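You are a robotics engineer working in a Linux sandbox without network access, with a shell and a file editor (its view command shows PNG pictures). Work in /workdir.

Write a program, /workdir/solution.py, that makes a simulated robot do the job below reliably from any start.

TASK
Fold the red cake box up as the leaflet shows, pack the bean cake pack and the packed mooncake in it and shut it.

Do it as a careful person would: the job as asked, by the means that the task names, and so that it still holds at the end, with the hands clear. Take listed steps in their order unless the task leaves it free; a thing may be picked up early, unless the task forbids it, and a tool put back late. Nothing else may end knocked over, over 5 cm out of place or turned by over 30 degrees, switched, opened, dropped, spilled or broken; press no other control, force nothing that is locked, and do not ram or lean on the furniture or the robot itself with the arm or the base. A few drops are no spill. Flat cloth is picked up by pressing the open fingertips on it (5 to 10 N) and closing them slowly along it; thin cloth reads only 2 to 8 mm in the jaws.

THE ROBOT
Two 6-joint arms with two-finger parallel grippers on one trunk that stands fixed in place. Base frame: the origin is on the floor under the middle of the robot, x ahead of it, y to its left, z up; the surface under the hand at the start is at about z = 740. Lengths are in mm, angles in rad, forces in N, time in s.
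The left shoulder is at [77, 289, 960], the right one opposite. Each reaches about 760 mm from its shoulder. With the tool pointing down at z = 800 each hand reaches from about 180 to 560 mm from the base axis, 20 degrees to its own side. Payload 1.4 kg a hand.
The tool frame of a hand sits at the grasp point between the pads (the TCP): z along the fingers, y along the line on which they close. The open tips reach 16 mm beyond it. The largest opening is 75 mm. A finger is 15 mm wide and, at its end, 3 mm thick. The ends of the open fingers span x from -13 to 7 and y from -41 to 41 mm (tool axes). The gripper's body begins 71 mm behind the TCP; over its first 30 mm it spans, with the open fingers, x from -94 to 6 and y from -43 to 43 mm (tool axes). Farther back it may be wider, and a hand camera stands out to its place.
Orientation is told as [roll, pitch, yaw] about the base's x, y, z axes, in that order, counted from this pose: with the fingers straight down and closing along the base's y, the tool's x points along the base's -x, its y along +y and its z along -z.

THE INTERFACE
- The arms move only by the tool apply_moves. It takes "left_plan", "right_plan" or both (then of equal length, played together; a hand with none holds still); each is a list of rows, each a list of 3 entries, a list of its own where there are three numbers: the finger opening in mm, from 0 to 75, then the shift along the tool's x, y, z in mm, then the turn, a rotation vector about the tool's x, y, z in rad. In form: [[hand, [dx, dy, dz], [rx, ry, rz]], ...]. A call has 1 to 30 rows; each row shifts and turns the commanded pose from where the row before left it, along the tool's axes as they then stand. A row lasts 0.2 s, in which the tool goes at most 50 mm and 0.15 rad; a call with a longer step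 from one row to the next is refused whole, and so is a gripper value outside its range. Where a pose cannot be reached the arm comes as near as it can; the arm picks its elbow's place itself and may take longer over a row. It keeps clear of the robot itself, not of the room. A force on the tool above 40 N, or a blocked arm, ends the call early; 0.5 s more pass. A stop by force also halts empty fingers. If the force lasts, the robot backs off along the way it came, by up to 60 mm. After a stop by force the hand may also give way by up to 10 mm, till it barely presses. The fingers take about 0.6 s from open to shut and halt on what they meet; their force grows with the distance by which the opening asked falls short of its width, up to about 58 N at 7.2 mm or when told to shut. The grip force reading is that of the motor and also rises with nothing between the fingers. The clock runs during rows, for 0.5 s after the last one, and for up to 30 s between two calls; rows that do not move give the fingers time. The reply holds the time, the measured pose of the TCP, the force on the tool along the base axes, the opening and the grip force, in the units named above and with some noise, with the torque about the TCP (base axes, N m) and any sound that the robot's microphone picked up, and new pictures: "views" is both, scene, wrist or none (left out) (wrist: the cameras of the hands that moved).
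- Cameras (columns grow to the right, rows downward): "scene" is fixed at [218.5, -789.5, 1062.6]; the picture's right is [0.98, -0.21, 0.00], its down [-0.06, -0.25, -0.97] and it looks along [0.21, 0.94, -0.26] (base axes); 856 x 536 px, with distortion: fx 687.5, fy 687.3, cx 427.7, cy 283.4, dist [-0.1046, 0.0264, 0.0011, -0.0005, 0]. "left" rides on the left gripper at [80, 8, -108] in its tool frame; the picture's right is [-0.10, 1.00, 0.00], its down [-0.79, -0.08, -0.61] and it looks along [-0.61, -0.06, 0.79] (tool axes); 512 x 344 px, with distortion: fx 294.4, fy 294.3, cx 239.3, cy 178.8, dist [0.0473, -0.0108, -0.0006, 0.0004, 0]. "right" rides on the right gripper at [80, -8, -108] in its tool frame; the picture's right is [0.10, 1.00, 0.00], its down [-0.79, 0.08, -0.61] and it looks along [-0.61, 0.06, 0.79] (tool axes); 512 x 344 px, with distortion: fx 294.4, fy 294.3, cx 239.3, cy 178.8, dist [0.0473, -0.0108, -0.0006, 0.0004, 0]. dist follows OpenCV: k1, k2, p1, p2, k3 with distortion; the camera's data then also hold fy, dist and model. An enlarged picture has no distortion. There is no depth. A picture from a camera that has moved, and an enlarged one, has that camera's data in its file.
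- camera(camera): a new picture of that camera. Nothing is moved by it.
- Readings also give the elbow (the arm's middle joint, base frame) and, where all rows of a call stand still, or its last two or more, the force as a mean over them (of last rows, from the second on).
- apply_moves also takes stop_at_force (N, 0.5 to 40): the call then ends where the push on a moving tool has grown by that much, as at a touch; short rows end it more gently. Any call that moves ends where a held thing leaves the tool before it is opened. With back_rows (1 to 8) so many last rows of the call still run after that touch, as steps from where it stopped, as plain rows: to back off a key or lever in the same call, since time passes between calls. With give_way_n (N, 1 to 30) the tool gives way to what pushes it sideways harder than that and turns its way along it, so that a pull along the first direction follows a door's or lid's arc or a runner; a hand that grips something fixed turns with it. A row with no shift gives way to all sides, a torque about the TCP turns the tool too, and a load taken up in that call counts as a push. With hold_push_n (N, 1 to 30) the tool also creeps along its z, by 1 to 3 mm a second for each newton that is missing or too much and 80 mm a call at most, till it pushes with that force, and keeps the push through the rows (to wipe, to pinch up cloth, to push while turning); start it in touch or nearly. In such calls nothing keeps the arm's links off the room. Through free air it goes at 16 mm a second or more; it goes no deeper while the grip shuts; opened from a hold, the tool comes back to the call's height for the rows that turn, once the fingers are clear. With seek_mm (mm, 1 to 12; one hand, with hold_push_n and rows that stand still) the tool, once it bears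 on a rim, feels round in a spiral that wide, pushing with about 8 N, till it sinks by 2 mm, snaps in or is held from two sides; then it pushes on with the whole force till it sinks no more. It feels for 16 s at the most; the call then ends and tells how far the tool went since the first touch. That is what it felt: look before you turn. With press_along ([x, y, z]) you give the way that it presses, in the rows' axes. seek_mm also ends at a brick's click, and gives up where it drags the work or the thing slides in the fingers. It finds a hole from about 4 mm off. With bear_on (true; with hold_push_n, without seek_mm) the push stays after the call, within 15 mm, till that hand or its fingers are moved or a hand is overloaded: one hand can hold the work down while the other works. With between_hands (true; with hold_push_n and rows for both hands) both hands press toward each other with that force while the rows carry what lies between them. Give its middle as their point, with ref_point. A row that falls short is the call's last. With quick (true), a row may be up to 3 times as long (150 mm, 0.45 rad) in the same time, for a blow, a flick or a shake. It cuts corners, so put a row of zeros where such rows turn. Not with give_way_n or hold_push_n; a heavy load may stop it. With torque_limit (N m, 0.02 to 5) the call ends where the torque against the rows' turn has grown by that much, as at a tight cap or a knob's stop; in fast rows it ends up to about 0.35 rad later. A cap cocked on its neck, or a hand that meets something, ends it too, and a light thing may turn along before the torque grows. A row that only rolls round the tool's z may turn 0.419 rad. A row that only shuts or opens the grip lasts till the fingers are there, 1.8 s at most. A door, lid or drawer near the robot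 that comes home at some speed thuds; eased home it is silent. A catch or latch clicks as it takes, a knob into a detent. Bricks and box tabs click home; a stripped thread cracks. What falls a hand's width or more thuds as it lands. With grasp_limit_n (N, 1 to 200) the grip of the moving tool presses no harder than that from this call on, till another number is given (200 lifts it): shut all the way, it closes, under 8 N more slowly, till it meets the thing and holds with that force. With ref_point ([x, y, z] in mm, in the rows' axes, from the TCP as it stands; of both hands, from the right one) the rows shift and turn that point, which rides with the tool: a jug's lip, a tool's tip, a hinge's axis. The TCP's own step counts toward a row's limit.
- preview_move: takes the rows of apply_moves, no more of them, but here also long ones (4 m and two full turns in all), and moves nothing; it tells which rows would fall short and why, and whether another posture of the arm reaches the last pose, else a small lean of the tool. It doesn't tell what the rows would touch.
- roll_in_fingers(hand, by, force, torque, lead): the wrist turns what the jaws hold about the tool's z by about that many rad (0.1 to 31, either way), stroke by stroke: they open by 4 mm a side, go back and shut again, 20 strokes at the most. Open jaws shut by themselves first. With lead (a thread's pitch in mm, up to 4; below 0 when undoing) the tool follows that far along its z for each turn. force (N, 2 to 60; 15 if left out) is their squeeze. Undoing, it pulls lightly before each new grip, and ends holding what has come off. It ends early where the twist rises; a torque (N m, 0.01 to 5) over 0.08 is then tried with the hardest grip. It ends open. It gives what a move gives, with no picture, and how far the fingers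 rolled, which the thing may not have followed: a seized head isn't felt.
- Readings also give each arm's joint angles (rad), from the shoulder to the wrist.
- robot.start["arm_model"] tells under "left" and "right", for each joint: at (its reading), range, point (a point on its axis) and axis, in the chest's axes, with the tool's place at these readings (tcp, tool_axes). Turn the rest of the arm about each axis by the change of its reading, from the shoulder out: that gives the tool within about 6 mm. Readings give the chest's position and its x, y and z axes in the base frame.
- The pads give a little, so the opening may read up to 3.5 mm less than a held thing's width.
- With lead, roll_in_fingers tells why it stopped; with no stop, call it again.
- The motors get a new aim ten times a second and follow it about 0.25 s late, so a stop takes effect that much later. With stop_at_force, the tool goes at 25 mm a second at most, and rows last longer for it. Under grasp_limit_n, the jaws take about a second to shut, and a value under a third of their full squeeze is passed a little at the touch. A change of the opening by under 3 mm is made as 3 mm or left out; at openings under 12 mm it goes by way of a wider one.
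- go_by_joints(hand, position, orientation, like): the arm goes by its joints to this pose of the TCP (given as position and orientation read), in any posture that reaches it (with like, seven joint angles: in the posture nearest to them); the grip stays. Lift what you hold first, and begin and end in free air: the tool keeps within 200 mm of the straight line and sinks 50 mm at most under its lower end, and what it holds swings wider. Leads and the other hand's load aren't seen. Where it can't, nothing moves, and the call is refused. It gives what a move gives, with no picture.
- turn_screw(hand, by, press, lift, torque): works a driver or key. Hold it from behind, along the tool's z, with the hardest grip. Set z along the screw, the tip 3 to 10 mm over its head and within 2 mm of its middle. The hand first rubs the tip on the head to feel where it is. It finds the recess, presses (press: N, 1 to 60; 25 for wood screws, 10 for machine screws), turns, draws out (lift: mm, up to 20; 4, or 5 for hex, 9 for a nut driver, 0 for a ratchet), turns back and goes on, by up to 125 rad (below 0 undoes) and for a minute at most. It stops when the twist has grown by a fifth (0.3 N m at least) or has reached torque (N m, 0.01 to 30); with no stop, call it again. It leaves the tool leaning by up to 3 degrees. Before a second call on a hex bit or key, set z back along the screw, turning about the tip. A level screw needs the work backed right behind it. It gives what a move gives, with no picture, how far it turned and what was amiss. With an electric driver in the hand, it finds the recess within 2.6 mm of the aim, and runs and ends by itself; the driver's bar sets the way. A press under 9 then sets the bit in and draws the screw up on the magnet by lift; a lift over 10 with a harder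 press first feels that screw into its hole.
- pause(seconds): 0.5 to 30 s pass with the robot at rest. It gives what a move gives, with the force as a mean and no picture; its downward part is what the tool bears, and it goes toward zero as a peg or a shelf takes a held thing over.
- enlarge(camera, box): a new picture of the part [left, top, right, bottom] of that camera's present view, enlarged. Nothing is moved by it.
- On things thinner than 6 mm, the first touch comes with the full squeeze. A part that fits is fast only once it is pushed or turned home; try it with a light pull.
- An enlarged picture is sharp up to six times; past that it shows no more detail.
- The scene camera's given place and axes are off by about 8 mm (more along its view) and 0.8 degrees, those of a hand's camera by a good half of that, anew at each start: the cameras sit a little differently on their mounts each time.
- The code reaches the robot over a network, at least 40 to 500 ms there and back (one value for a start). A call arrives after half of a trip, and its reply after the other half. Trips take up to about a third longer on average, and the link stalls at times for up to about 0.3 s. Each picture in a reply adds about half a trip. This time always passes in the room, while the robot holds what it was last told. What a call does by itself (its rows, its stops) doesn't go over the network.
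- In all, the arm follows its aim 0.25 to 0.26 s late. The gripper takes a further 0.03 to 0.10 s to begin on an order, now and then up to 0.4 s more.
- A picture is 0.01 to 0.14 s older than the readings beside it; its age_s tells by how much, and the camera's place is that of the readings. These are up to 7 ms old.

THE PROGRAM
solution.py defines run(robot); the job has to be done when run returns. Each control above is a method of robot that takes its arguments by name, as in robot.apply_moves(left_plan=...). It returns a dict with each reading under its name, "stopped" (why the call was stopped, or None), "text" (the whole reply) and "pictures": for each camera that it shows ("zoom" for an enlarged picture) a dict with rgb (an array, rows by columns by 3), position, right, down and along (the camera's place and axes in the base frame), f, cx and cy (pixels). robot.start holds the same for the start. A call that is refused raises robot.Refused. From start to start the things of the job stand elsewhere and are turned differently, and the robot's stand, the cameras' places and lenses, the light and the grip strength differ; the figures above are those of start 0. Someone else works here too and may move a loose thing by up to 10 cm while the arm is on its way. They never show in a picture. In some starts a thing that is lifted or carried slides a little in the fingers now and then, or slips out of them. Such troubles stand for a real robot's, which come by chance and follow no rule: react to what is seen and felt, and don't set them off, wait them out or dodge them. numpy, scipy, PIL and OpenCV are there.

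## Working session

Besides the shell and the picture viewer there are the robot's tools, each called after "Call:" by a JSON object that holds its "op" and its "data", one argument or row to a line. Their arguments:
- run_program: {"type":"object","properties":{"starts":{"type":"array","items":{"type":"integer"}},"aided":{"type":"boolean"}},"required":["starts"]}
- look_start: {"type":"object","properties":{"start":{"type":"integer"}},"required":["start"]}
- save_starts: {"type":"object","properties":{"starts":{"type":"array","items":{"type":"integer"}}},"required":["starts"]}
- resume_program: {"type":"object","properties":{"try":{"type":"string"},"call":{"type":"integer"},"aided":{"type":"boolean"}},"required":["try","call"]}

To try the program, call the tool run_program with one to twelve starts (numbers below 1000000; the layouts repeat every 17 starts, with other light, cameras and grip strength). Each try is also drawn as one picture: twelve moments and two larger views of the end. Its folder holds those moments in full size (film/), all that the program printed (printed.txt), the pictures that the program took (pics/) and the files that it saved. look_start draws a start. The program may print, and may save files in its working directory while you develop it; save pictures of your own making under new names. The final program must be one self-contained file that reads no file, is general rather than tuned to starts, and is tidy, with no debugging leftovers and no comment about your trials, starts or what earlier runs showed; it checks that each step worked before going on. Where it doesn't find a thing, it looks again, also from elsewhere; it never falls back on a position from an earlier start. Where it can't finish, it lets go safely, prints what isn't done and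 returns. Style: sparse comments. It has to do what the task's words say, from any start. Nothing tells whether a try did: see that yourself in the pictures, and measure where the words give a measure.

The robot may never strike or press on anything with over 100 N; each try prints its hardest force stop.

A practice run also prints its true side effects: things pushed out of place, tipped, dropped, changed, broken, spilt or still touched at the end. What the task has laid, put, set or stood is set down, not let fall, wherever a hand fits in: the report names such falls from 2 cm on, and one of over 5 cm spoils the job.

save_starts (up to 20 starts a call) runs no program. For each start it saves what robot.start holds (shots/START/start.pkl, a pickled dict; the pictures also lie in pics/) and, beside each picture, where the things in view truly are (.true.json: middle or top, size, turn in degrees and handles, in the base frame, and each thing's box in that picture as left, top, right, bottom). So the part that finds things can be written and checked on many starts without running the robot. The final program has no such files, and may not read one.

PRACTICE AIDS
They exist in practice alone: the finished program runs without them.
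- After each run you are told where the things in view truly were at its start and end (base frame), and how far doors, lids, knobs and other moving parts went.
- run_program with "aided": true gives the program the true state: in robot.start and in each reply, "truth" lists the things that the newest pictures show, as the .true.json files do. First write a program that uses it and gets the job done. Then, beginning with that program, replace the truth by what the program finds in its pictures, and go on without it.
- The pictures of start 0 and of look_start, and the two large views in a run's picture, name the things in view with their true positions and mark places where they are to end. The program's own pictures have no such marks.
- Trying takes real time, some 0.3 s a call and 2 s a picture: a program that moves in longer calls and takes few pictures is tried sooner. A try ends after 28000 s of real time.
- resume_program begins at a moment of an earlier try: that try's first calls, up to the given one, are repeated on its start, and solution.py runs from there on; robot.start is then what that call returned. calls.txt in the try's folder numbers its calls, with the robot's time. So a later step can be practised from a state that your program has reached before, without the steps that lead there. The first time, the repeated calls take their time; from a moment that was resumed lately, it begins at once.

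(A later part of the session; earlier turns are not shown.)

Call:
{"op": "run_program", "data": {
  "starts": [1],
  "aided": true
}}

```text
start 1: the program ran to its end; ended at 2 s after 6 calls; force stops 0; side effects: none; picture: runs/002_start1/film.png
truly, at the start (base frame, mm): red cake box middle [379.0, 122.0, 741.0], turned -80.0 degrees; bean cake pack middle [292.0, -196.0, 750.0], turned 46.0 degrees; red cake box inside top [383.0, 123.0, 743.0], turned -80.0 degrees; packed mooncake middle [425.0, -250.0, 751.0], turned -151.0 degrees; red cake box left outer wall middle [359.0, 243.0, 741.0], turned to 0.0 degrees (shut 90.0, open 0.0); red cake box front wall middle [286.0, 106.0, 741.0], turned to 0.0 degrees (shut 90.0, open 0.0); red cake box left front ear middle [268.0, 217.0, 741.0], turned to -0.0 degrees (shut 90.0, open 0.0); red cake box left wall top middle [353.0, 280.0, 741.0], turned to 0.0 degrees (shut 90.0, open 0.0); red cake box back wall middle [474.0, 138.0, 741.0], turned to -0.0 degrees (shut 90.0, open 0.0); red cake box left back ear middle [453.0, 249.0, 741.0], turned to 0.0 degrees (shut 90.0, open 0.0); red cake box left inner wall middle [347.0, 316.0, 741.0], turned to 0.0 degrees (shut 90.0, open 0.0); red cake box right outer wall middle [400.0, 1.0, 741.0], turned to 0.0 degrees (shut 90.0, open 0.0); red cake box right front ear middle [305.0, -5.0, 741.0], turned to -0.0 degrees (shut 90.0, open 0.0); red cake box right back ear middle [491.0, 27.0, 741.0], turned to 0.0 degrees (shut 90.0, open 0.0); red cake box right wall top middle [406.0, -36.0, 741.0], turned to 0.0 degrees (shut 90.0, open 0.0); red cake box left lid wing middle [550.0, 255.0, 741.0], turned to 0.0 degrees (shut 90.0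, open 0.0)
truly, at the end (base frame, mm): red cake box middle [379.0, 122.0, 741.0], turned -80.0 degrees; bean cake pack middle [292.0, -196.0, 750.0], turned 46.0 degrees; red cake box inside top [383.0, 123.0, 743.0], turned -80.0 degrees; packed mooncake middle [425.0, -250.0, 751.0], turned -151.0 degrees; red cake box left outer wall middle [359.0, 243.0, 741.0], turned to 0.0 degrees (shut 90.0, open 0.0); red cake box front wall middle [286.0, 106.0, 741.0], turned to 0.0 degrees (shut 90.0, open 0.0); red cake box left front ear middle [268.0, 217.0, 741.0], turned to -0.0 degrees (shut 90.0, open 0.0); red cake box left wall top middle [353.0, 280.0, 741.0], turned to 0.0 degrees (shut 90.0, open 0.0); red cake box back wall middle [474.0, 138.0, 741.0], turned to -0.0 degrees (shut 90.0, open 0.0); red cake box left back ear middle [453.0, 249.0, 741.0], turned to 0.0 degrees (shut 90.0, open 0.0); red cake box left inner wall middle [347.0, 316.0, 741.0], turned to 0.0 degrees (shut 90.0, open 0.0); red cake box right outer wall middle [400.0, 1.0, 741.0], turned to 0.0 degrees (shut 90.0, open 0.0); red cake box right front ear middle [305.0, -5.0, 741.0], turned to -0.0 degrees (shut 90.0, open 0.0); red cake box right back ear middle [491.0, 27.0, 741.0], turned to 0.0 degrees (shut 90.0, open 0.0); red cake box right wall top middle [406.0, -36.0, 741.0], turned to 0.0 degrees (shut 90.0, open 0.0); red cake box left lid wing middle [550.0, 255.0, 741.0], turned to 0.0 degrees (shut 90.0, open 0.0)
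truly, parts that move: red cake box left outer wall turns from 90 (shut) to 0 (open) degrees: 0 at the start, 0 to 0 on the way, 0 at the end; red cake box front wall turns from 90 (shut) to 0 (open) degrees: 0 at the start, 0 to 0 on the way, 0 at the end; red cake box left front ear turns from 90 (shut) to 0 (open) degrees: -0 at the start, -0 to -0 on the way, -0 at the end; red cake box left wall top turns from 90 (shut) to 0 (open) degrees: 0 at the start, 0 to 0 on the way, 0 at the end; red cake box back wall turns from 90 (shut) to 0 (open) degrees: -0 at the start, -0 to -0 on the way, -0 at the end; red cake box left back ear turns from 90 (shut) to 0 (open) degrees: 0 at the start, 0 to 0 on the way, 0 at the end; red cake box left inner wall turns from 90 (shut) to 0 (open) degrees: 0 at the start, 0 to 0 on the way, 0 at the end; red cake box right outer wall turns from 90 (shut) to 0 (open) degrees: 0 at the start, 0 to 0 on the way, 0 at the end
name": "red cake box left outer wall", "centre": [359.0, 243.0, 741.0], "moves": "turns", "axis": [0.99, 0.17, 0.0], "pivot": [365.0, 209.0, 741.0], "now": 0.0, "shut_open": [90.0, 0.0]}, {"name": "red cake box front wall", "centre": [286.0, 106.0, 741.0], "moves": "turns", "axis": [-0.17, 0.99, 0.0], "pivot": [319.0, 112.0, 741.0], "now": 0.0, "shut_open": [90.0, 0.0]}, {"name": "red cake box left front ear", "centre": [268.0, 217.0, 741.0], "handles": [[268.0, 239.0, 741.0]], "moves": "turns", "axis": [0.99, 0.17, 0.0], "pivot": [270.0, 189.0, 741.0], "now": -0.0, "shut_open": [90.0, 0.0]}, {"name": "red cake box left wall top", "centre": [353.0, 280.0, 741.0], "moves": "turns", "axis": [0.99, 0.17, 0.0], "pivot": [353.0, 276.0, 741.0], "now": 0.0, "shut_open": [90.0, 0.0]}, {"name": "red cake box back wall", "centre":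 [474.0, 138.0, 741.0], "moves": "turns", "axis": [0.17, -0.99, 0.0], "pivot": [440.0, 132.0, 741.0], "now": -0.0, "shut_open": [90.0, 0.0]}, {"name": "red cake box left back ear", "centre": [453.0, 249.0, 741.0], "handles": [[446.0, 270.0, 741.0]], "moves": "turns", "axis": [0.99, 0.17, 0.0], "pivot": [460.0, 222.0, 741.0], "now": 0.0, "shut_open": [90.0, 0.0]}, {"name": "red cake box left inner wall", "centre": [347.0, 316.0, 741.0], "handles": [[342.0, 341.0, 741.0]], "moves": "turns", "axis": [0.99, 0.17, 0.0], "pivot": [352.0, 283.0, 741.0], "now": 0.0, "shut_open": [90.0, 0.0]}, {"name": "red cake box right outer wall", "centre": [400.0, 1.0, 741.0], "moves": "turns", "axis": [-0.99, -0.17, 0.0], "pivot": [394.0, 35.0, 741.0], "now": 0.0, "shut_open": [90.0, 0.0]}, {"name": "red cake box right front ear", "centre": [305.0, -5.0, 741.0], "handles": [[313.0, -26.0, 741.0]], "moves": "turns", "axis": [-0.99, -0.17, 0.0], "pivot": [299.0, 22.0, 741.0], "now": -0.0, "shut_open": [90.0, 0.0]}, {"name": "red cake box right back ear", "centre": [491.0, 27.0, 741.0], "handles": [[491.0, 5.0, 741.0]], "moves": "turns", "axis": [-0.99, -0.17, 0.0], "pivot": [489.0, 54.0, 741.0], "now": 0.0, "shut_open": [90.0, 0.0]}, {"name": "red cake box right wall top", "centre": [406.0, -36.0, 741.0], "moves": "turns", "axis": [-0.99, -0.17, 0.0], "pivot": [406.0, -32.0, 741.0], "now": 0.0, "shut_open": [90.0, 0.0]}, {"name": "red cake box left lid wing", "centre": [550.0, 255.0, 741.0], "handles": [[558.0, 282.0, 741.0]], "moves": "turns", "axis": [0.99, 0.17, 0.0], "pivot": [552.0, 229.0, 741.0], "now": 0.0, "shut_open": [90.0, 0.0]}]
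['Refused', 'start']
```

```bash
cd /workdir; ls -R runs/002_start1; cut -c1-400 runs/002_start1/printed.txt | head -40; python3 -c "
from PIL import Image
import glob
for f in sorted(glob.glob('runs/002_start1/z*.png')): print(f,Image.open(f).size)
W=Image.new('RGB',(1600,1500))
for i in range(4):
    W.paste(Image.open(f'runs/002_start1/z{i}.png').resize((800,750)),((i%2)*800,(i//2)*750))
W.save('/tmp/a.png')
"
```

```text
runs/002_start1:
calls.txt
film
film.png
pics
printed.txt
solution.py
z0.png
z1.png
z2.png
z3.png
z4.png
z5.png

runs/002_start1/film:
00_0s.png
01_0s.png
02_0s.png
03_0s.png
04_0s.png
05_0s.png
06_2s.png
07_2s.png
08_2s.png
09_2s.png
10_2s.png
11_2s.png

runs/002_start1/pics:
000_left.json
000_left.png
000_right.json
000_right.png
000_scene.json
000_scene.png
001_zoom.json
001_zoom.png
002_zoom.json
002_zoom.png
003_zoom.json
003_zoom.png
004_zoom.json
004_zoom.png
005_zoom.json
005_zoom.png
006_zoom.json
006_zoom.png
dict_keys(['stopped', 'text', 'time', 'left_position', 'left_orientation', 'left_force', 'left_wrist_torque', 'left_opening', 'left_finger_force', 'left_joint angles', 'left_elbow', 'right_position', 'right_orientation', 'right_force', 'right_wrist_torque', 'right_opening', 'right_finger_force', 'right_joint angles', 'right_elbow', 'chest position', 'chest axes', 'truth', 'pictures', 'arm_model'])
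[{"name": "red cake box", "centre": [379.0, 122.0, 741.0], "size": [176.0, 123.0, 3.0], "yaw": -80.0, "tilt": 0, "foot_top_z": [740.0, 743.0]}, {"name": "bean cake pack", "centre": [292.0, -196.0, 750.0], "size": [75.0, 48.0, 20.0], "yaw": 46.0, "tilt": 0, "foot_top_z": [740.0, 760.0]}, {"name": "red cake box inside", "top": [383.0, 123.0, 743.0], "size": [132.0, 96.0], "yaw": -80.0}, {"name": "pa
{'position': array([ 120.1,  819. , 1062.5]), 'right': array([-0.9093, -0.4161,  0.    ]), 'down': array([-0.1047,  0.2289, -0.9678]), 'along': array([ 0.4027, -0.8801, -0.2517]), 'f': 2148.8, 'cx': 1547.1, 'cy': 482.2, 'age_s': 0.035} (537, 856, 3)
3.20 times; it has an f, cx and cy of its own
{'position': array([ 120.1,  819. , 1062.5]), 'right': array([-0.9093, -0.4161,  0.    ]), 'down': array([-0.1047,  0.2289, -0.9678]), 'along': array([ 0.4027, -0.8801, -0.2517]), 'f': 2184.0, 'cx': 1235.4, 'cy': 481.6, 'age_s': 0.023} (537, 856, 3)
3.26 times; it has an f, cx and cy of its own
{'position': array([ 120.1,  819. , 1062.5]), 'right': array([-0.9093, -0.4161,  0.    ]), 'down': array([-0.1047,  0.2289, -0.9678]), 'along': array([ 0.4027, -0.8801, -0.2517]), 'f': 2163.9, 'cx': 1499.9, 'cy': 179.8, 'age_s': 0.021} (537, 856, 3)
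3.23 times; it has an f, cx and cy of its own
{'position': array([ 120.1,  819. , 1062.5]), 'right': array([-0.9093, -0.4161,  0.    ]), 'down': array([-0.1047,  0.2289, -0.9678]), 'along': array([ 0.4027, -0.8801, -0.2517]), 'f': 2200.8, 'cx': 1087.6, 'cy': 179.3, 'age_s': 0.026} (537, 856, 3)
3.28 times; it has an f, cx and cy of its own
{'position': array([ 120.1,  819. , 1062.5]), 'right': array([-0.9093, -0.4161,  0.    ]), 'down': array([-0.1047,  0.2289, -0.9678]), 'along': array([ 0.4027, -0.8801, -0.2517]), 'f': 1404.5, 'cx': 488.0, 'cy': -2.7, 'age_s': 0.044} (537, 856, 3)
2.09 times; it has an f, cx and cy of its own
{'position': array([ 120.1,  819. , 1062.5]), 'right': array([-0.9093, -0.4161,  0.    ]), 'down': array([-0.1047,  0.2289, -0.9678]), 'along': array([ 0.4027, -0.8801, -0.2517]), 'f': 2215.5, 'cx': 336.1, 'cy': 613.9, 'age_s': 0.038} (537, 856, 3)
3.30 times; it has an f, cx and cy of its own
[{"name": "red cake box", "centre": [379.0, 122.0, 741.0], "size": [176.0, 123.0, 3.0], "yaw": -80.0, "tilt": 0, "foot_top_z": [740.0, 743.0]}, {"name": "bean cake pack", "centre": [292.0, -196.0, 750.0], "size": [75.0, 48.0, 20.0], "yaw": 46.0, "tilt": 0, "foot_top_z": [740.0, 760.0]}, {"name": "red cake box inside", "top": [383.0, 123.0, 743.0], "size": [132.0, 96.0], "yaw": -80.0}, {"name": "pa
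['Refused', 'start']
runs/002_start1/z0.png (856, 537)
runs/002_start1/z1.png (856, 537)
runs/002_start1/z2.png (856, 537)
runs/002_start1/z3.png (856, 537)
runs/002_start1/z4.png (856, 537)
runs/002_start1/z5.png (856, 537)
```

View /tmp/a.png

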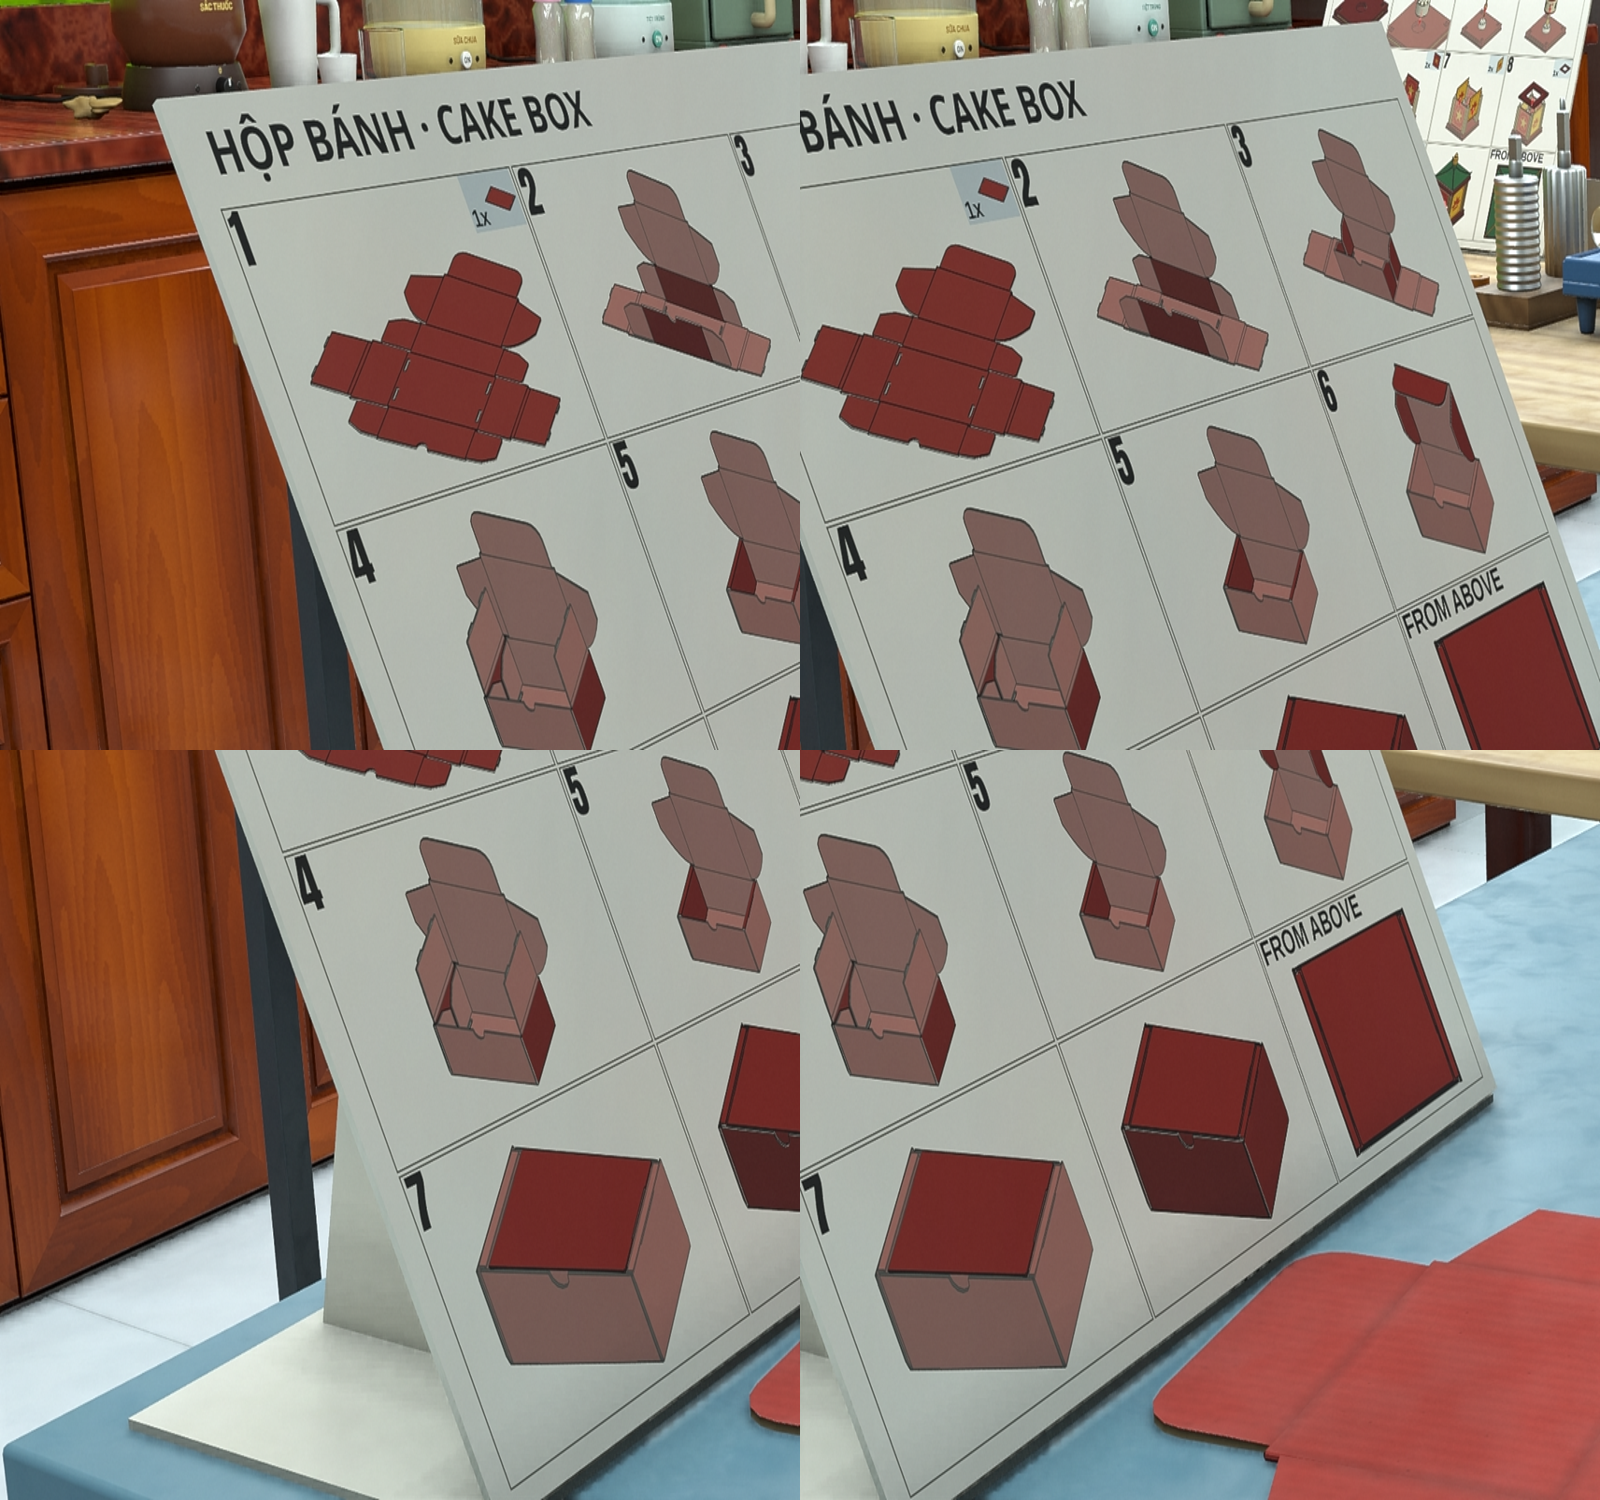

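View /workdir/runs/002_start1/z4.png

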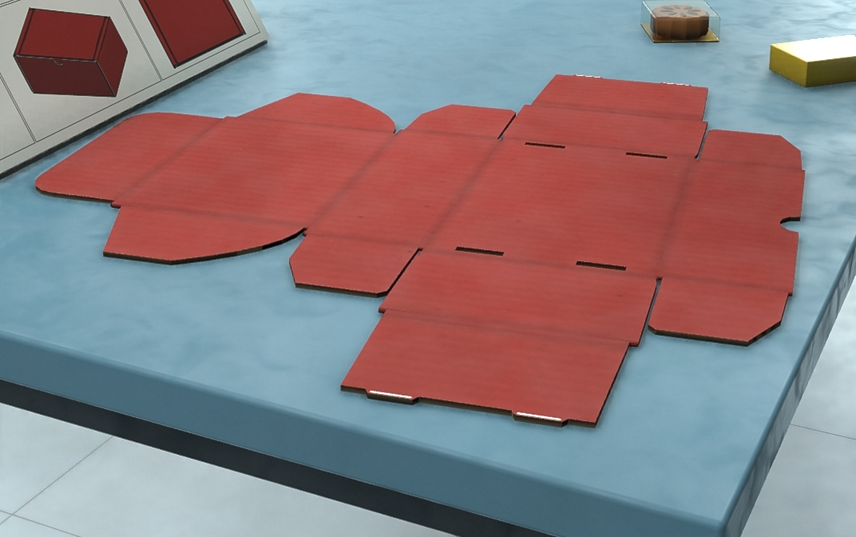

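View /workdir/runs/002_start1/z5.png

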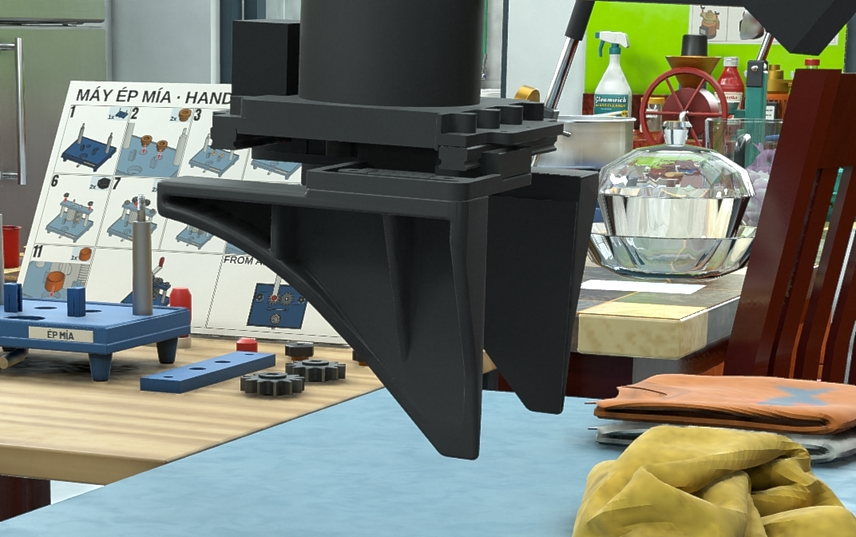

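View /workdir/runs/002_start1/film.png

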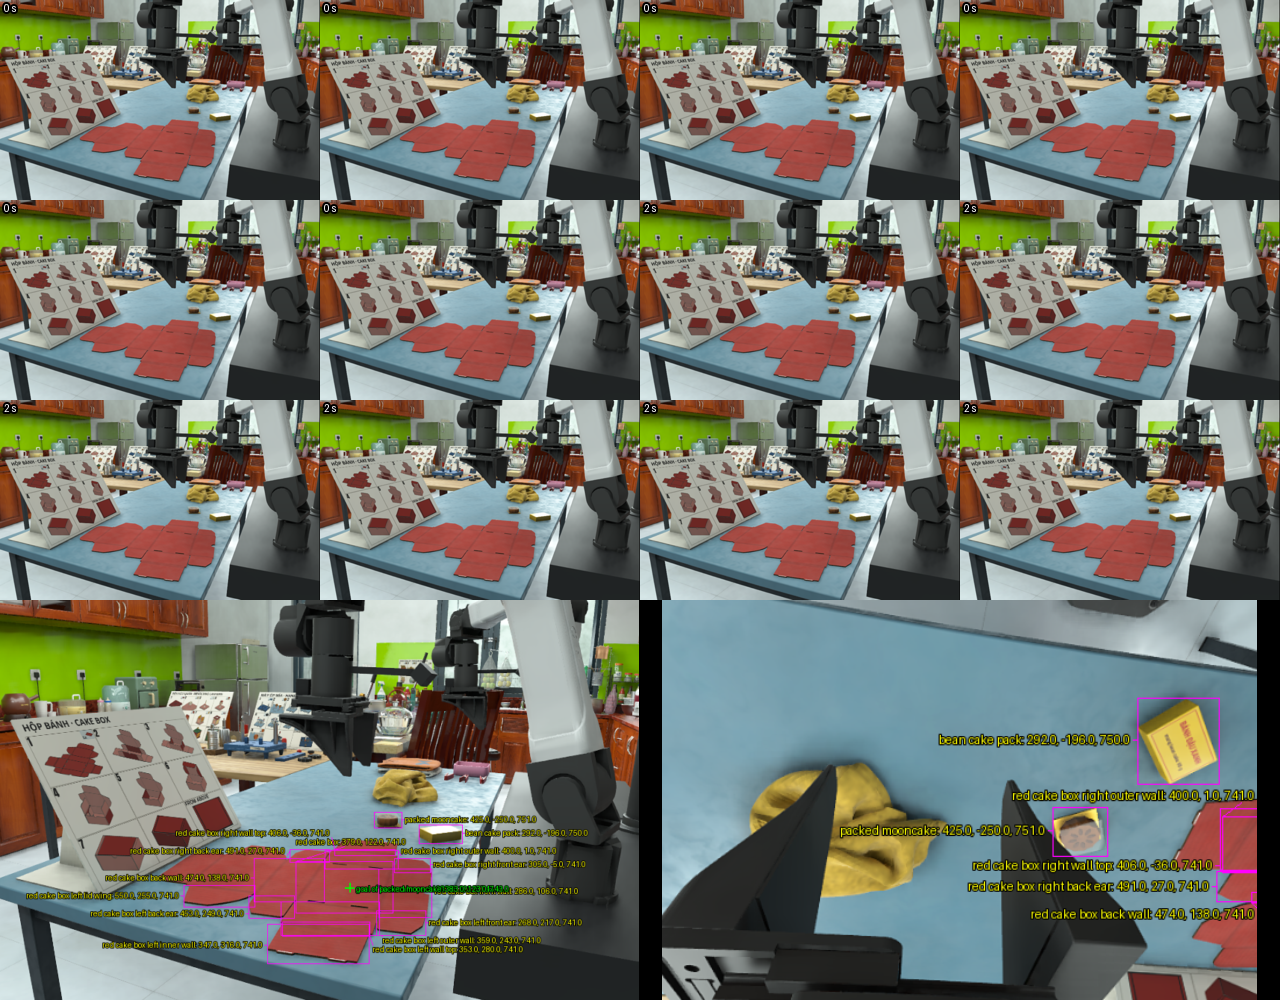

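```bash
cd /workdir; cat > helper0.py <<'E'
X=1
E
cat > solution.py <<'E'
import numpy as np, json, os, time
from PIL import Image
from scipy.spatial.transform import Rotation as Rot
R0=np.diag([-1.,1,-1])
def run(robot):
    print(os.getcwd())
    try:
        import helper0; print('import ok', helper0.__file__)
    except Exception as e: print('no import', e)
    def show(tag,r,h='left'):
        print(tag, r['time'], r[h+'_position'], r[h+'_orientation'], r[h+'_force'], r[h+'_opening'], r['stopped'])
    show('start',robot.start)
    z=[75,[0,0,0],[0,0,0]]
    r=robot.apply_moves(left_plan=[z]); show('zero',r); print(r['text'])
    r=robot.apply_moves(left_plan=[[75,[0,0,25],[0,0,0]]]*4); show('down100',r)
    for i in range(2):
        r=robot.apply_moves(left_plan=[z]); show('zero',r)
    for d in ([0,0,2],[0,0,2],[0,0,2],[0,0,-2],[0,0,-2],[0,0,-2],[0,0,-2],[0,0,-2],[0,0,-2],[0,3,0],[0,3,0],[0,-3,0],[0,-3,0],[0,-3,0],[0,-3,0],[3,0,0],[3,0,0],[-3,0,0],[-3,0,0],[-3,0,0],[-3,0,0]):
        r=robot.apply_moves(left_plan=[[75,d,[0,0,0]]]); show(str(d),r)
    r=robot.preview_move(left_plan=[[75,[-500,0,0],[0,0,0]]]); print(r['text'], r.keys())
    r=robot.preview_move(left_plan=[[75,[0,0,0],[0,0,0]]]); print(r['text'])
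    r=robot.apply_moves(left_plan=[[0,[0,0,0],[0,0,0]]],views='both'); show('shut',r)
    r=robot.apply_moves(left_plan=[[0,[0,0,10],[0,0,0]]]*14,stop_at_force=6); show('touch',r); print(r['text'])
    for i in range(2):
        r=robot.apply_moves(left_plan=[[0,[0,0,0],[0,0,0]]]*2); show('zero',r)
    r=robot.camera(camera='left')
    r=robot.apply_moves(left_plan=[[0,[0,0,0],[0,0,0]]]*5,hold_push_n=5); show('push',r); print(r['text'])
    r=robot.apply_moves(left_plan=[[0,[0,0,0],[0,0,0]]]*2); show('zero',r)
    r=robot.apply_moves(left_plan=[[0,[0,0,-10],[0,0,0]]]*5); show('up50',r)
E
```

```text
(no output)
```

Call:
{"op": "run_program", "data": {
  "starts": [0]
}}

```text
start 0: the program ran to its end; ended at 43 s after 35 calls; force stops 0; side effects: none; picture: runs/003_start0/film.png
truly, at the start (base frame, mm): red cake box middle [356.0, 134.0, 741.0], turned -89.0 degrees; bean cake pack middle [359.0, -225.0, 750.0], turned 109.0 degrees; red cake box inside top [360.0, 134.0, 743.0], turned -89.0 degrees; packed mooncake middle [267.0, -178.0, 751.0], turned 124.0 degrees; red cake box front wall middle [261.0, 132.0, 741.0], turned to 0.0 degrees (shut 90.0, open 0.0); red cake box right outer wall middle [359.0, 11.0, 741.0], turned to 0.0 degrees (shut 90.0, open 0.0); red cake box right front ear middle [264.0, 19.0, 741.0], turned to -0.0 degrees (shut 90.0, open 0.0); red cake box right wall top middle [360.0, -26.0, 741.0], turned to 0.0 degrees (shut 90.0, open 0.0); red cake box back wall middle [452.0, 136.0, 741.0], turned to -0.0 degrees (shut 90.0, open 0.0); red cake box left front ear middle [260.0, 244.0, 741.0], turned to -0.0 degrees (shut 90.0, open 0.0); red cake box right back ear middle [453.0, 23.0, 741.0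], turned to 0.0 degrees (shut 90.0, open 0.0); red cake box left outer wall middle [354.0, 256.0, 741.0], turned to 0.0 degrees (shut 90.0, open 0.0); red cake box right inner wall middle [360.0, -63.0, 741.0], turned to 0.0 degrees (shut 90.0, open 0.0); red cake box left wall top middle [353.0, 294.0, 741.0], turned to 0.0 degrees (shut 90.0, open 0.0); red cake box left back ear middle [448.0, 248.0, 741.0], turned to 0.0 degrees (shut 90.0, open 0.0); red cake box lid middle [546.0, 138.0, 741.0], turned to -0.0 degrees (shut 90.0, open 0.0)
truly, at the end (base frame, mm): red cake box middle [356.0, 134.0, 741.0], turned -89.0 degrees; bean cake pack middle [359.0, -225.0, 750.0], turned 109.0 degrees; red cake box inside top [360.0, 134.0, 743.0], turned -89.0 degrees; packed mooncake middle [267.0, -178.0, 751.0], turned 124.0 degrees; red cake box front wall middle [261.0, 132.0, 742.0], turned to 0.0 degrees (shut 90.0, open 0.0); red cake box right outer wall middle [359.0, 11.0, 741.0], turned to 0.0 degrees (shut 90.0, open 0.0); red cake box right front ear middle [264.0, 19.0, 742.0], turned to 0.0 degrees (shut 90.0, open 0.0); red cake box right wall top middle [360.0, -26.0, 741.0], turned to -0.0 degrees (shut 90.0, open 0.0); red cake box back wall middle [452.0, 136.0, 741.0], turned to -0.0 degrees (shut 90.0, open 0.0); red cake box right back ear middle [453.0, 23.0, 742.0], turned to 0.0 degrees (shut 90.0, open 0.0); red cake box left front ear middle [260.0, 244.0, 742.0], turned to -0.0 degrees (shut 90.0, open 0.0); red cake box left outer wall middle [354.0, 256.0, 741.0], turned to -0.0 degrees (shut 90.0, open 0.0); red cake box right inner wall middle [360.0, -63.0, 741.0], turned to -0.0 degrees (shut 90.0, open 0.0); red cake box left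 back ear middle [448.0, 248.0, 742.0], turned to 0.0 degrees (shut 90.0, open 0.0); red cake box left wall top middle [353.0, 294.0, 741.0], turned to 0.0 degrees (shut 90.0, open 0.0); red cake box lid middle [546.0, 138.0, 741.0], turned to 0.0 degrees (shut 90.0, open 0.0)
truly, parts that move: red cake box front wall turns from 90 (shut) to 0 (open) degrees: 0 at the start, 0 to 0 on the way, 0 at the end; red cake box right outer wall turns from 90 (shut) to 0 (open) degrees: 0 at the start, 0 to 0 on the way, 0 at the end; red cake box right front ear turns from 90 (shut) to 0 (open) degrees: -0 at the start, -0 to -0 on the way, 0 at the end; red cake box right wall top turns from 90 (shut) to 0 (open) degrees: 0 at the start, 0 to 0 on the way, -0 at the end; red cake box back wall turns from 90 (shut) to 0 (open) degrees: -0 at the start, -0 to -0 on the way, -0 at the end; red cake box left front ear turns from 90 (shut) to 0 (open) degrees: -0 at the start, -0 to -0 on the way, -0 at the end; red cake box right back ear turns from 90 (shut) to 0 (open) degrees: 0 at the start, 0 to 0 on the way, 0 at the end; red cake box left outer wall turns from 90 (shut) to 0 (open) degrees: 0 at the start, 0 to 0 on the way, -0 at the end
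ch
shut 28.9 [324.4, 89.8, 860.1] [-0.023, -0.013, -0.002] [-1.7, -0.1, -0.1] 0.0 None
touch 34.9 [325.5, 87.2, 759.8] [-0.021, -0.01, -0.002] [0.8, -0.7, 0.0] 0.0 stopped in row 12 (left hand): the force on the tool changed by as much as was asked; the commanded pose now lies on the row's line, as far along as the tool got
time: 34.9
left_position: [325.5, 87.2, 759.8]
left_orientation: [-0.021, -0.01, -0.002]
left_force: [0.8, -0.7, 0.0]
left_wrist_torque: [0.04, -0.01, -0.02]
left_opening: 0.0
left_finger_force: 39.3
left_joint angles: [0.597, 0.661, 0.0, 1.876, 0.585, 1.56, 0.595]
left_elbow: [210.9, 197.0, 1168.0]
right_position: [305.0, -135.9, 1012.2]
right_orientation: [0.017, -0.007, 0.0]
right_force: [-0.2, -0.2, -0.2]
right_wrist_torque: [-0.03, 0.0, -0.01]
right_opening: 74.9
right_finger_force: 0.0
right_joint angles: [0.51, 0.225, 0.0, 1.443, 1.457, 1.559, 0.51]
right_elbow: [128.9, -261.1, 1217.0]
left joints allow a turn about the tool's z of: [2.793, -1.396]
chest position: [-0.1, 0.0, 960.0]
chest axes: [[1.0, 0.0, 0.0], [0.0, 1.0, 0.0], [0.0, 0.0, 1.0]]
stopped in row 12 (left hand): the force on the tool changed by as much as was asked; the commanded pose now lies on the row's line, as far along as the tool got
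zero 36.1 [326.0, 87.4, 759.6] [-0.021, -0.01, -0.002] [0.7, -1.7, 0.6] 0.0 None
zero 37.3 [326.0, 87.4, 759.6] [-0.021, -0.01, -0.002] [-0.2, -0.6, 0.4] 0.0 None
push 39.6 [326.2, 87.7, 758.9] [-0.021, -0.01, -0.002] [-0.7, 1.0, 4.6] 0.0 None
time: 39.6
left_position: [326.2, 87.7, 758.9]
left_orientation: [-0.021, -0.01, -0.002]
left_force: [-0.7, 1.0, 4.6]
left_mean force: [-0.61, 0.34, 3.73]
left_wrist_torque: [0.0, -0.03, 0.01]
left_opening: 0.0
left_finger_force: 39.5
left_joint angles: [0.595, 0.665, 0.0, 1.876, 0.579, 1.559, 0.595]
left_elbow: [211.1, 197.0, 1168.0]
right_position: [305.0, -136.0, 1012.2]
right_orientation: [0.017, -0.007, 0.0]
right_force: [0.2, -0.3, 0.2]
right_mean force: [0.05, -0.19, 0.08]
right_wrist_torque: [0.03, -0.01, -0.02]
right_opening: 74.9
right_finger_force: 0.1
right_joint angles: [0.51, 0.225, 0.0, 1.443, 1.457, 1.559, 0.51]
right_elbow: [128.9, -261.1, 1217.0]
left joints allow a turn about the tool's z of: [2.793, -1.396]
chest position: [-0.1, 0.0, 960.0]
chest axes: [[1.0, 0.0, 0.0001], [0.0, 1.0, 0.0], [-0.0001, 0.0, 1.0]]
zero 40.8 [326.2, 87.6, 758.9] [-0.021, -0.01, -0.002] [-1.4, 0.4, 6.2] 0.0 None
up50 42.6 [321.5, 91.3, 791.4] [-0.007, 0.011, -0.002] [0.5, 0.0, -1.5] 0.0 None
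```

```bash
cd /workdir; grep -v -E '^(left_|right_|chest|time)' runs/003_start0/printed.txt | head -60; head -5 runs/003_start0/calls.txt
```

```text
/workdir/runs/003_start0
no import No module named 'helper0'
start 0.0 [318.8, 97.7, 953.0] [-0.016, -0.005, -0.005] [0.4, 0.4, 0.0] 74.9 None
zero 0.9 [318.9, 97.8, 953.1] [-0.016, -0.005, -0.003] [-0.2, 0.0, 0.2] 74.9 None
left joints allow a turn about the tool's z of: [2.793, -1.396]
down100 2.5 [321.5, 94.3, 859.5] [-0.023, -0.016, -0.005] [0.0, -0.3, 1.2] 74.9 None
zero 3.5 [321.0, 94.7, 859.0] [-0.021, -0.014, -0.005] [-0.3, -0.5, -0.1] 74.9 None
zero 4.6 [320.9, 94.8, 858.8] [-0.021, -0.014, -0.005] [0.5, -0.7, 1.2] 74.9 None
[0, 0, 2] 5.7 [321.1, 94.5, 856.7] [-0.021, -0.012, -0.005] [0.0, 0.5, -0.2] 74.9 None
[0, 0, 2] 6.7 [320.8, 94.7, 854.5] [-0.021, -0.012, -0.005] [-0.4, -0.3, 0.8] 74.9 None
[0, 0, 2] 7.9 [321.5, 94.3, 852.6] [-0.023, -0.014, -0.004] [0.6, 0.5, 0.5] 74.9 None
[0, 0, -2] 8.9 [321.7, 95.3, 852.8] [-0.023, -0.014, -0.004] [0.7, -0.7, -0.4] 74.9 None
[0, 0, -2] 9.9 [321.4, 95.0, 852.7] [-0.021, -0.014, -0.003] [-0.4, 0.6, 0.5] 74.9 None
[0, 0, -2] 11.1 [321.1, 95.2, 853.0] [-0.021, -0.012, -0.004] [-0.3, -0.7, 0.2] 74.9 None
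[0, 0, -2] 12.1 [319.5, 96.2, 853.4] [-0.017, -0.007, -0.003] [-1.5, -0.1, -0.4] 74.9 None
[0, 0, -2] 13.2 [318.1, 97.1, 853.7] [-0.012, 0.0, -0.004] [-1.6, 0.2, -0.7] 74.9 None
[0, 0, -2] 14.2 [319.1, 97.3, 855.6] [-0.012, 0.0, -0.002] [-0.6, 0.2, -0.5] 74.9 None
[0, 3, 0] 15.2 [319.6, 97.8, 855.5] [-0.012, 0.0, -0.004] [0.3, 0.1, -0.3] 74.9 None
[0, 3, 0] 16.4 [320.4, 100.1, 855.2] [-0.012, 0.0, -0.004] [2.4, -1.2, -0.1] 74.9 None
[0, -3, 0] 17.4 [319.6, 99.0, 855.2] [-0.012, 0.002, -0.005] [1.1, 0.5, -0.3] 74.9 None
[0, -3, 0] 18.5 [318.8, 98.5, 855.2] [-0.012, 0.002, -0.005] [-0.1, 0.4, -0.5] 74.9 None
[0, -3, 0] 19.5 [319.8, 96.1, 856.5] [-0.014, -0.003, -0.007] [-0.9, 1.3, -1.1] 74.9 None
[0, -3, 0] 20.5 [319.8, 92.1, 858.1] [-0.018, -0.009, -0.007] [-0.6, 0.5, 0.2] 74.9 None
[3, 0, 0] 21.6 [319.1, 90.9, 858.4] [-0.019, -0.009, -0.007] [0.7, 0.2, -0.6] 74.9 None
[3, 0, 0] 22.6 [315.7, 91.4, 856.7] [-0.014, -0.002, -0.007] [2.1, -1.5, -0.3] 74.9 None
[-3, 0, 0] 23.6 [315.9, 92.2, 856.7] [-0.014, 0.0, -0.005] [1.5, 0.4, -0.5] 74.9 None
[-3, 0, 0] 24.7 [317.5, 90.9, 857.9] [-0.015, -0.005, -0.005] [-0.8, 0.1, 0.2] 74.9 None
[-3, 0, 0] 25.7 [321.3, 89.8, 860.4] [-0.021, -0.012, -0.003] [-2.3, 1.2, -0.5] 74.9 None
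[-3, 0, 0] 26.8 [324.2, 89.3, 859.9] [-0.023, -0.013, -0.004] [-1.6, 0.9, -0.3] 74.9 None
left hand would fall short: row 1 (row 1: joint 4 at its end (1 is at the shoulder); short by 335.0 mm and 0.0 rad; no clear posture reaches the last pose from here) dict_keys(['stopped', 'text', 'left hand would fall short', 'pictures'])
every row is in reach
shut 28.9 [324.4, 89.8, 860.1] [-0.023, -0.013, -0.002] [-1.7, -0.1, -0.1] 0.0 None
touch 34.9 [325.5, 87.2, 759.8] [-0.021, -0.01, -0.002] [0.8, -0.7, 0.0] 0.0 stopped in row 12 (left hand): the force on the tool changed by as much as was asked; the commanded pose now lies on the row's line, as far along as the tool got
left joints allow a turn about the tool's z of: [2.793, -1.396]
stopped in row 12 (left hand): the force on the tool changed by as much as was asked; the commanded pose now lies on the row's line, as far along as the tool got
zero 36.1 [326.0, 87.4, 759.6] [-0.021, -0.01, -0.002] [0.7, -1.7, 0.6] 0.0 None
zero 37.3 [326.0, 87.4, 759.6] [-0.021, -0.01, -0.002] [-0.2, -0.6, 0.4] 0.0 None
push 39.6 [326.2, 87.7, 758.9] [-0.021, -0.01, -0.002] [-0.7, 1.0, 4.6] 0.0 None
left joints allow a turn about the tool's z of: [2.793, -1.396]
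zero 40.8 [326.2, 87.6, 758.9] [-0.021, -0.01, -0.002] [-1.4, 0.4, 6.2] 0.0 None
up50 42.6 [321.5, 91.3, 791.4] [-0.007, 0.011, -0.002] [0.5, 0.0, -1.5] 0.0 None
1 0.9 s apply_moves
2 2.5 s apply_moves
3 3.5 s apply_moves
4 4.6 s apply_moves
5 5.7 s apply_moves
```

```bash
mkdir -p /workdir/dev; cd /workdir; rm helper0.py; cat > dev/kin.py <<'E'
import numpy as np
from scipy.spatial.transform import Rotation as Rot
R0=np.diag([-1.,1,-1])
IDX=[0,1,3,4,5,6]
def rpy2R(o): return Rot.from_euler('xyz',o).as_matrix()@R0
def R2rpy(R): return Rot.from_matrix(R@R0).as_euler('xyz')
def rv(v): return Rot.from_rotvec(v).as_matrix()
def logR(R): return Rot.from_matrix(R).as_rotvec()
def T(R,p):
    M=np.eye(4);M[:3,:3]=R;M[:3,3]=p;return M
def rod(a,t):
    K=np.array([[0,-a[2],a[1]],[a[2],0,-a[0]],[-a[1],a[0],0]])
    return np.eye(3)+np.sin(t)*K+(1-np.cos(t))*K@K
class Kin:
    def __init__(s,start,h):
        m=start['arm_model'][h]
        C=np.array(start['chest axes']).T; c=np.array(start['chest position'])
        s.q0=np.array(m['at'])[IDX]; s.rng=np.array(m['range'])[IDX]
        s.pt=np.array(m['point'])[IDX]@C.T+c
        ax=np.array(m['axis'])[IDX]@C.T; s.ax=ax/np.linalg.norm(ax,axis=1)[:,None]
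        s.T0=T(Rot.from_matrix(C@np.array(m['tool_axes']).T).as_matrix(),C@m['tcp']+c)
    def fk(s,q,jac=False):
        R=np.eye(3);p=np.zeros(3);A=[];P=[]
        for i in range(6):
            A.append(R@s.ax[i]);P.append(R@s.pt[i]+p)
            r=rod(s.ax[i],q[i]-s.q0[i])
            p=p+R@(s.pt[i]-r@s.pt[i]);R=R@r
        M=T(R,p)@s.T0
        if not jac: return M
        A=np.array(A);P=np.array(P)
        return M,np.vstack([np.cross(A,M[:3,3]-P).T,A.T]),P
    def ik(s,M,q,n=30):
        q=np.array(q,float)
        for _ in range(n):
            N,J,_p=s.fk(q,True)
            e=np.r_[M[:3,3]-N[:3,3],200*logR(M[:3,:3]@N[:3,:3].T)]
            if np.abs(e).max()<1e-3: break
            J[3:]*=200
            d=np.linalg.solve(J.T@J+4*np.eye(6),J.T@e)
            q+=d*min(1,0.4/np.abs(d).max())
        return q,np.linalg.norm(e)
E
cat > dev/base0.py <<'E'
import numpy as np, pickle
from kin import *
H=('left','right')
class Bot:
    def __init__(s,robot):
        s.r=robot; s.last=robot.start; s.log=[]
        s.cmd={h:s.meas(h) for h in H}; s.op={h:75 for h in H}
    def meas(s,h): return T(rpy2R(s.last[h+'_orientation']),s.last[h+'_position'])
    def go(s,left=None,right=None,step=30,rstep=0.1,views=None,**kw):
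        tg={h:M for h,M in zip(H,(left,right)) if M is not None}
        n=1
        for h,M in tg.items():
            n=max(n,int(np.ceil(np.linalg.norm(M[:3,3]-s.cmd[h][:3,3])/step)),int(np.ceil(np.linalg.norm(logR(s.cmd[h][:3,:3].T@M[:3,:3]))/rstep)))
        plans={}
        for h,M in tg.items():
            A=s.cmd[h]; w=logR(A[:3,:3].T@M[:3,:3])/n; d=(M[:3,3]-A[:3,3])/n
            plans[h+'_plan']=[[s.op[h],((A[:3,:3]@rv(w*i)).T@d).tolist(),w.tolist()] for i in range(n)]
            s.cmd[h]=M.copy()
        for i in range(0,n,30):
            k=dict(kw)
            if views and i+30>=n: k['views']=views
            s.last=s.r.apply_moves(**{a:p[i:i+30] for a,p in plans.items()},**k)
            if s.last['stopped']: print('STOP',s.last['stopped']); break
        s.log.append(({h:s.cmd[h].copy() for h in H},s.last))
        return s.last
def pose(x,y,z,yaw=0,pitch=0,roll=0):
    return T(rpy2R(np.radians([roll,pitch,yaw])),[x,y,z])
E
cat > solution.py <<'E'
import sys; sys.path.insert(0,'/workdir/dev')
from base0 import *
from PIL import Image
def run(robot):
    b=Bot(robot); rng=np.random.default_rng(0); Z=[]
    def zoom(cam,box):
        r=robot.enlarge(camera=cam,box=box); Z.append((len(b.log)-1,cam,r['pictures']['zoom']))
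    b.go(right=pose(300,-330,950))
    # blank views
    for P in [pose(330,134,1000,0,25),pose(420,134,1000,0,20),pose(330,30,950,0,25),pose(330,240,950,0,25),pose(480,134,900,0,0),pose(260,134,900,0,25),
              pose(350,134,850,-90),pose(350,134,850,60),pose(350,134,800,0),pose(350,50,800,-60,-30),pose(350,220,800,-90,-40)]:
        b.go(left=P,views='wrist')
        if len(b.log)<8:
            for box in ([0,0,256,172],[256,0,512,172],[0,120,256,292],[256,120,512,292]): zoom('left',box)
    b.go(left=pose(330,300,950))
    # finger shape
    for op in (75,0):
        b.op['right']=op
        for yaw in (-80,-45,-10,35,80,125):
            b.go(right=pose(330,-330,900,yaw)); b.go(right=pose(330,-330,900,yaw),views='both')
            zoom('scene',[200,20,700,340])
    b.op['right']=75
    # tracking
    b.go(left=pose(330,130,880),right=pose(330,-130,880))
    for i in range(40):
        s=[1,1,0.3,0.1][i%4]
        P={}
        for h,y in (('left',170),('right',-170)):
            if s==1: P[h]=pose(330+rng.uniform(-70,70),y+rng.uniform(-40,100)*np.sign(y),860+rng.uniform(-30,50),-np.sign(y)*30+rng.uniform(-40,40),rng.uniform(-30,10),rng.uniform(-15,15))
            else: P[h]=b.cmd[h]@T(rv(rng.normal(size=3)*0.1*s),rng.normal(size=3)*30*s)
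        b.go(**P)
    pickle.dump((robot.start,b.log,Z),open('log.pkl','wb'))
E
```

```text
(no output)
```

Call:
{"op": "run_program", "data": {
  "starts": [0],
  "aided": true
}}

```text
start 0: the program ran to its end; ended at 175 s after 114 calls; force stops 0; side effects: none; picture: runs/004_start0/film.png
truly, at the start (base frame, mm): red cake box middle [356.0, 134.0, 741.0], turned -89.0 degrees; bean cake pack middle [359.0, -225.0, 750.0], turned 109.0 degrees; red cake box inside top [360.0, 134.0, 743.0], turned -89.0 degrees; packed mooncake middle [267.0, -178.0, 751.0], turned 124.0 degrees; red cake box front wall middle [261.0, 132.0, 741.0], turned to 0.0 degrees (shut 90.0, open 0.0); red cake box right outer wall middle [359.0, 11.0, 741.0], turned to 0.0 degrees (shut 90.0, open 0.0); red cake box right front ear middle [264.0, 19.0, 741.0], turned to -0.0 degrees (shut 90.0, open 0.0); red cake box right wall top middle [360.0, -26.0, 741.0], turned to 0.0 degrees (shut 90.0, open 0.0); red cake box back wall middle [452.0, 136.0, 741.0], turned to -0.0 degrees (shut 90.0, open 0.0); red cake box left front ear middle [260.0, 244.0, 741.0], turned to -0.0 degrees (shut 90.0, open 0.0); red cake box right back ear middle [453.0, 23.0, 741.0], turned to 0.0 degrees (shut 90.0, open 0.0); red cake box left outer wall middle [354.0, 256.0, 741.0], turned to 0.0 degrees (shut 90.0, open 0.0); red cake box right inner wall middle [360.0, -63.0, 741.0], turned to 0.0 degrees (shut 90.0, open 0.0); red cake box left wall top middle [353.0, 294.0, 741.0], turned to 0.0 degrees (shut 90.0, open 0.0); red cake box left back ear middle [448.0, 248.0, 741.0], turned to 0.0 degrees (shut 90.0, open 0.0); red cake box lid middle [546.0, 138.0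, 741.0], turned to -0.0 degrees (shut 90.0, open 0.0)
truly, at the end (base frame, mm): red cake box middle [353.0, 166.0, 742.0], turned -98.0 degrees; bean cake pack middle [359.0, -225.0, 750.0], turned 109.0 degrees; red cake box inside top [357.0, 166.0, 743.0], turned -98.0 degrees; packed mooncake middle [267.0, -178.0, 751.0], turned 124.0 degrees; red cake box left front ear middle [275.0, 291.0, 742.0], turned to 0.0 degrees (shut 90.0, open 0.0); red cake box front wall middle [258.0, 180.0, 742.0], turned to -0.0 degrees (shut 90.0, open 0.0); red cake box left outer wall middle [370.0, 288.0, 742.0], turned to 0.0 degrees (shut 90.0, open 0.0); red cake box left wall top middle [375.0, 325.0, 742.0], turned to -0.0 degrees (shut 90.0, open 0.0); red cake box left inner wall middle [380.0, 361.0, 742.0], turned to 0.0 degrees (shut 90.0, open 0.0); red cake box right inner wall middle [325.0, -28.0, 742.0], turned to 0.0 degrees (shut 90.0, open 0.0); red cake box right front ear middle [244.0, 68.0, 742.0], turned to 0.1 degrees (shut 90.0, open 0.0); red cake box right wall top middle [330.0, 8.0, 742.0], turned to -0.0 degrees (shut 90.0, open 0.0); red cake box left back ear middle [462.0, 265.0, 742.0], turned to 0.0 degrees (shut 90.0, open 0.0); red cake box back wall middle [447.0, 153.0, 741.0], turned to 0.0 degrees (shut 90.0, open 0.0); red cake box right outer wall middle [336.0, 45.0, 742.0], turned to 0.0 degrees (shut 90.0, open 0.0); red cake box right back ear middle [430.0, 42.0, 742.0], turned to 0.0 degrees (shut 90.0, open 0.0)
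truly, parts that move: red cake box front wall turns from 90 (shut) to 0 (open) degrees: 0 at the start, 0 to 0 on the way, -0 at the end; red cake box right outer wall turns from 90 (shut) to 0 (open) degrees: 0 at the start, 0 to 0 on the way, 0 at the end; red cake box right front ear turns from 90 (shut) to 0 (open) degrees: -0 at the start, -0 to 0.1 on the way, 0.1 at the end; red cake box right wall top turns from 90 (shut) to 0 (open) degrees: 0 at the start, 0 to 0 on the way, -0 at the end; red cake box back wall turns from 90 (shut) to 0 (open) degrees: -0 at the start, -0 to -0 on the way, 0 at the end; red cake box left front ear turns from 90 (shut) to 0 (open) degrees: -0 at the start, -0 to -0 on the way, 0 at the end; red cake box right back ear turns from 90 (shut) to 0 (open) degrees: 0 at the start, 0 to 0 on the way, 0 at the end; red cake box left outer wall turns from 90 (shut) to 0 (open) degrees: 0 at the start, 0 to 0 on the way, 0 at the end
```

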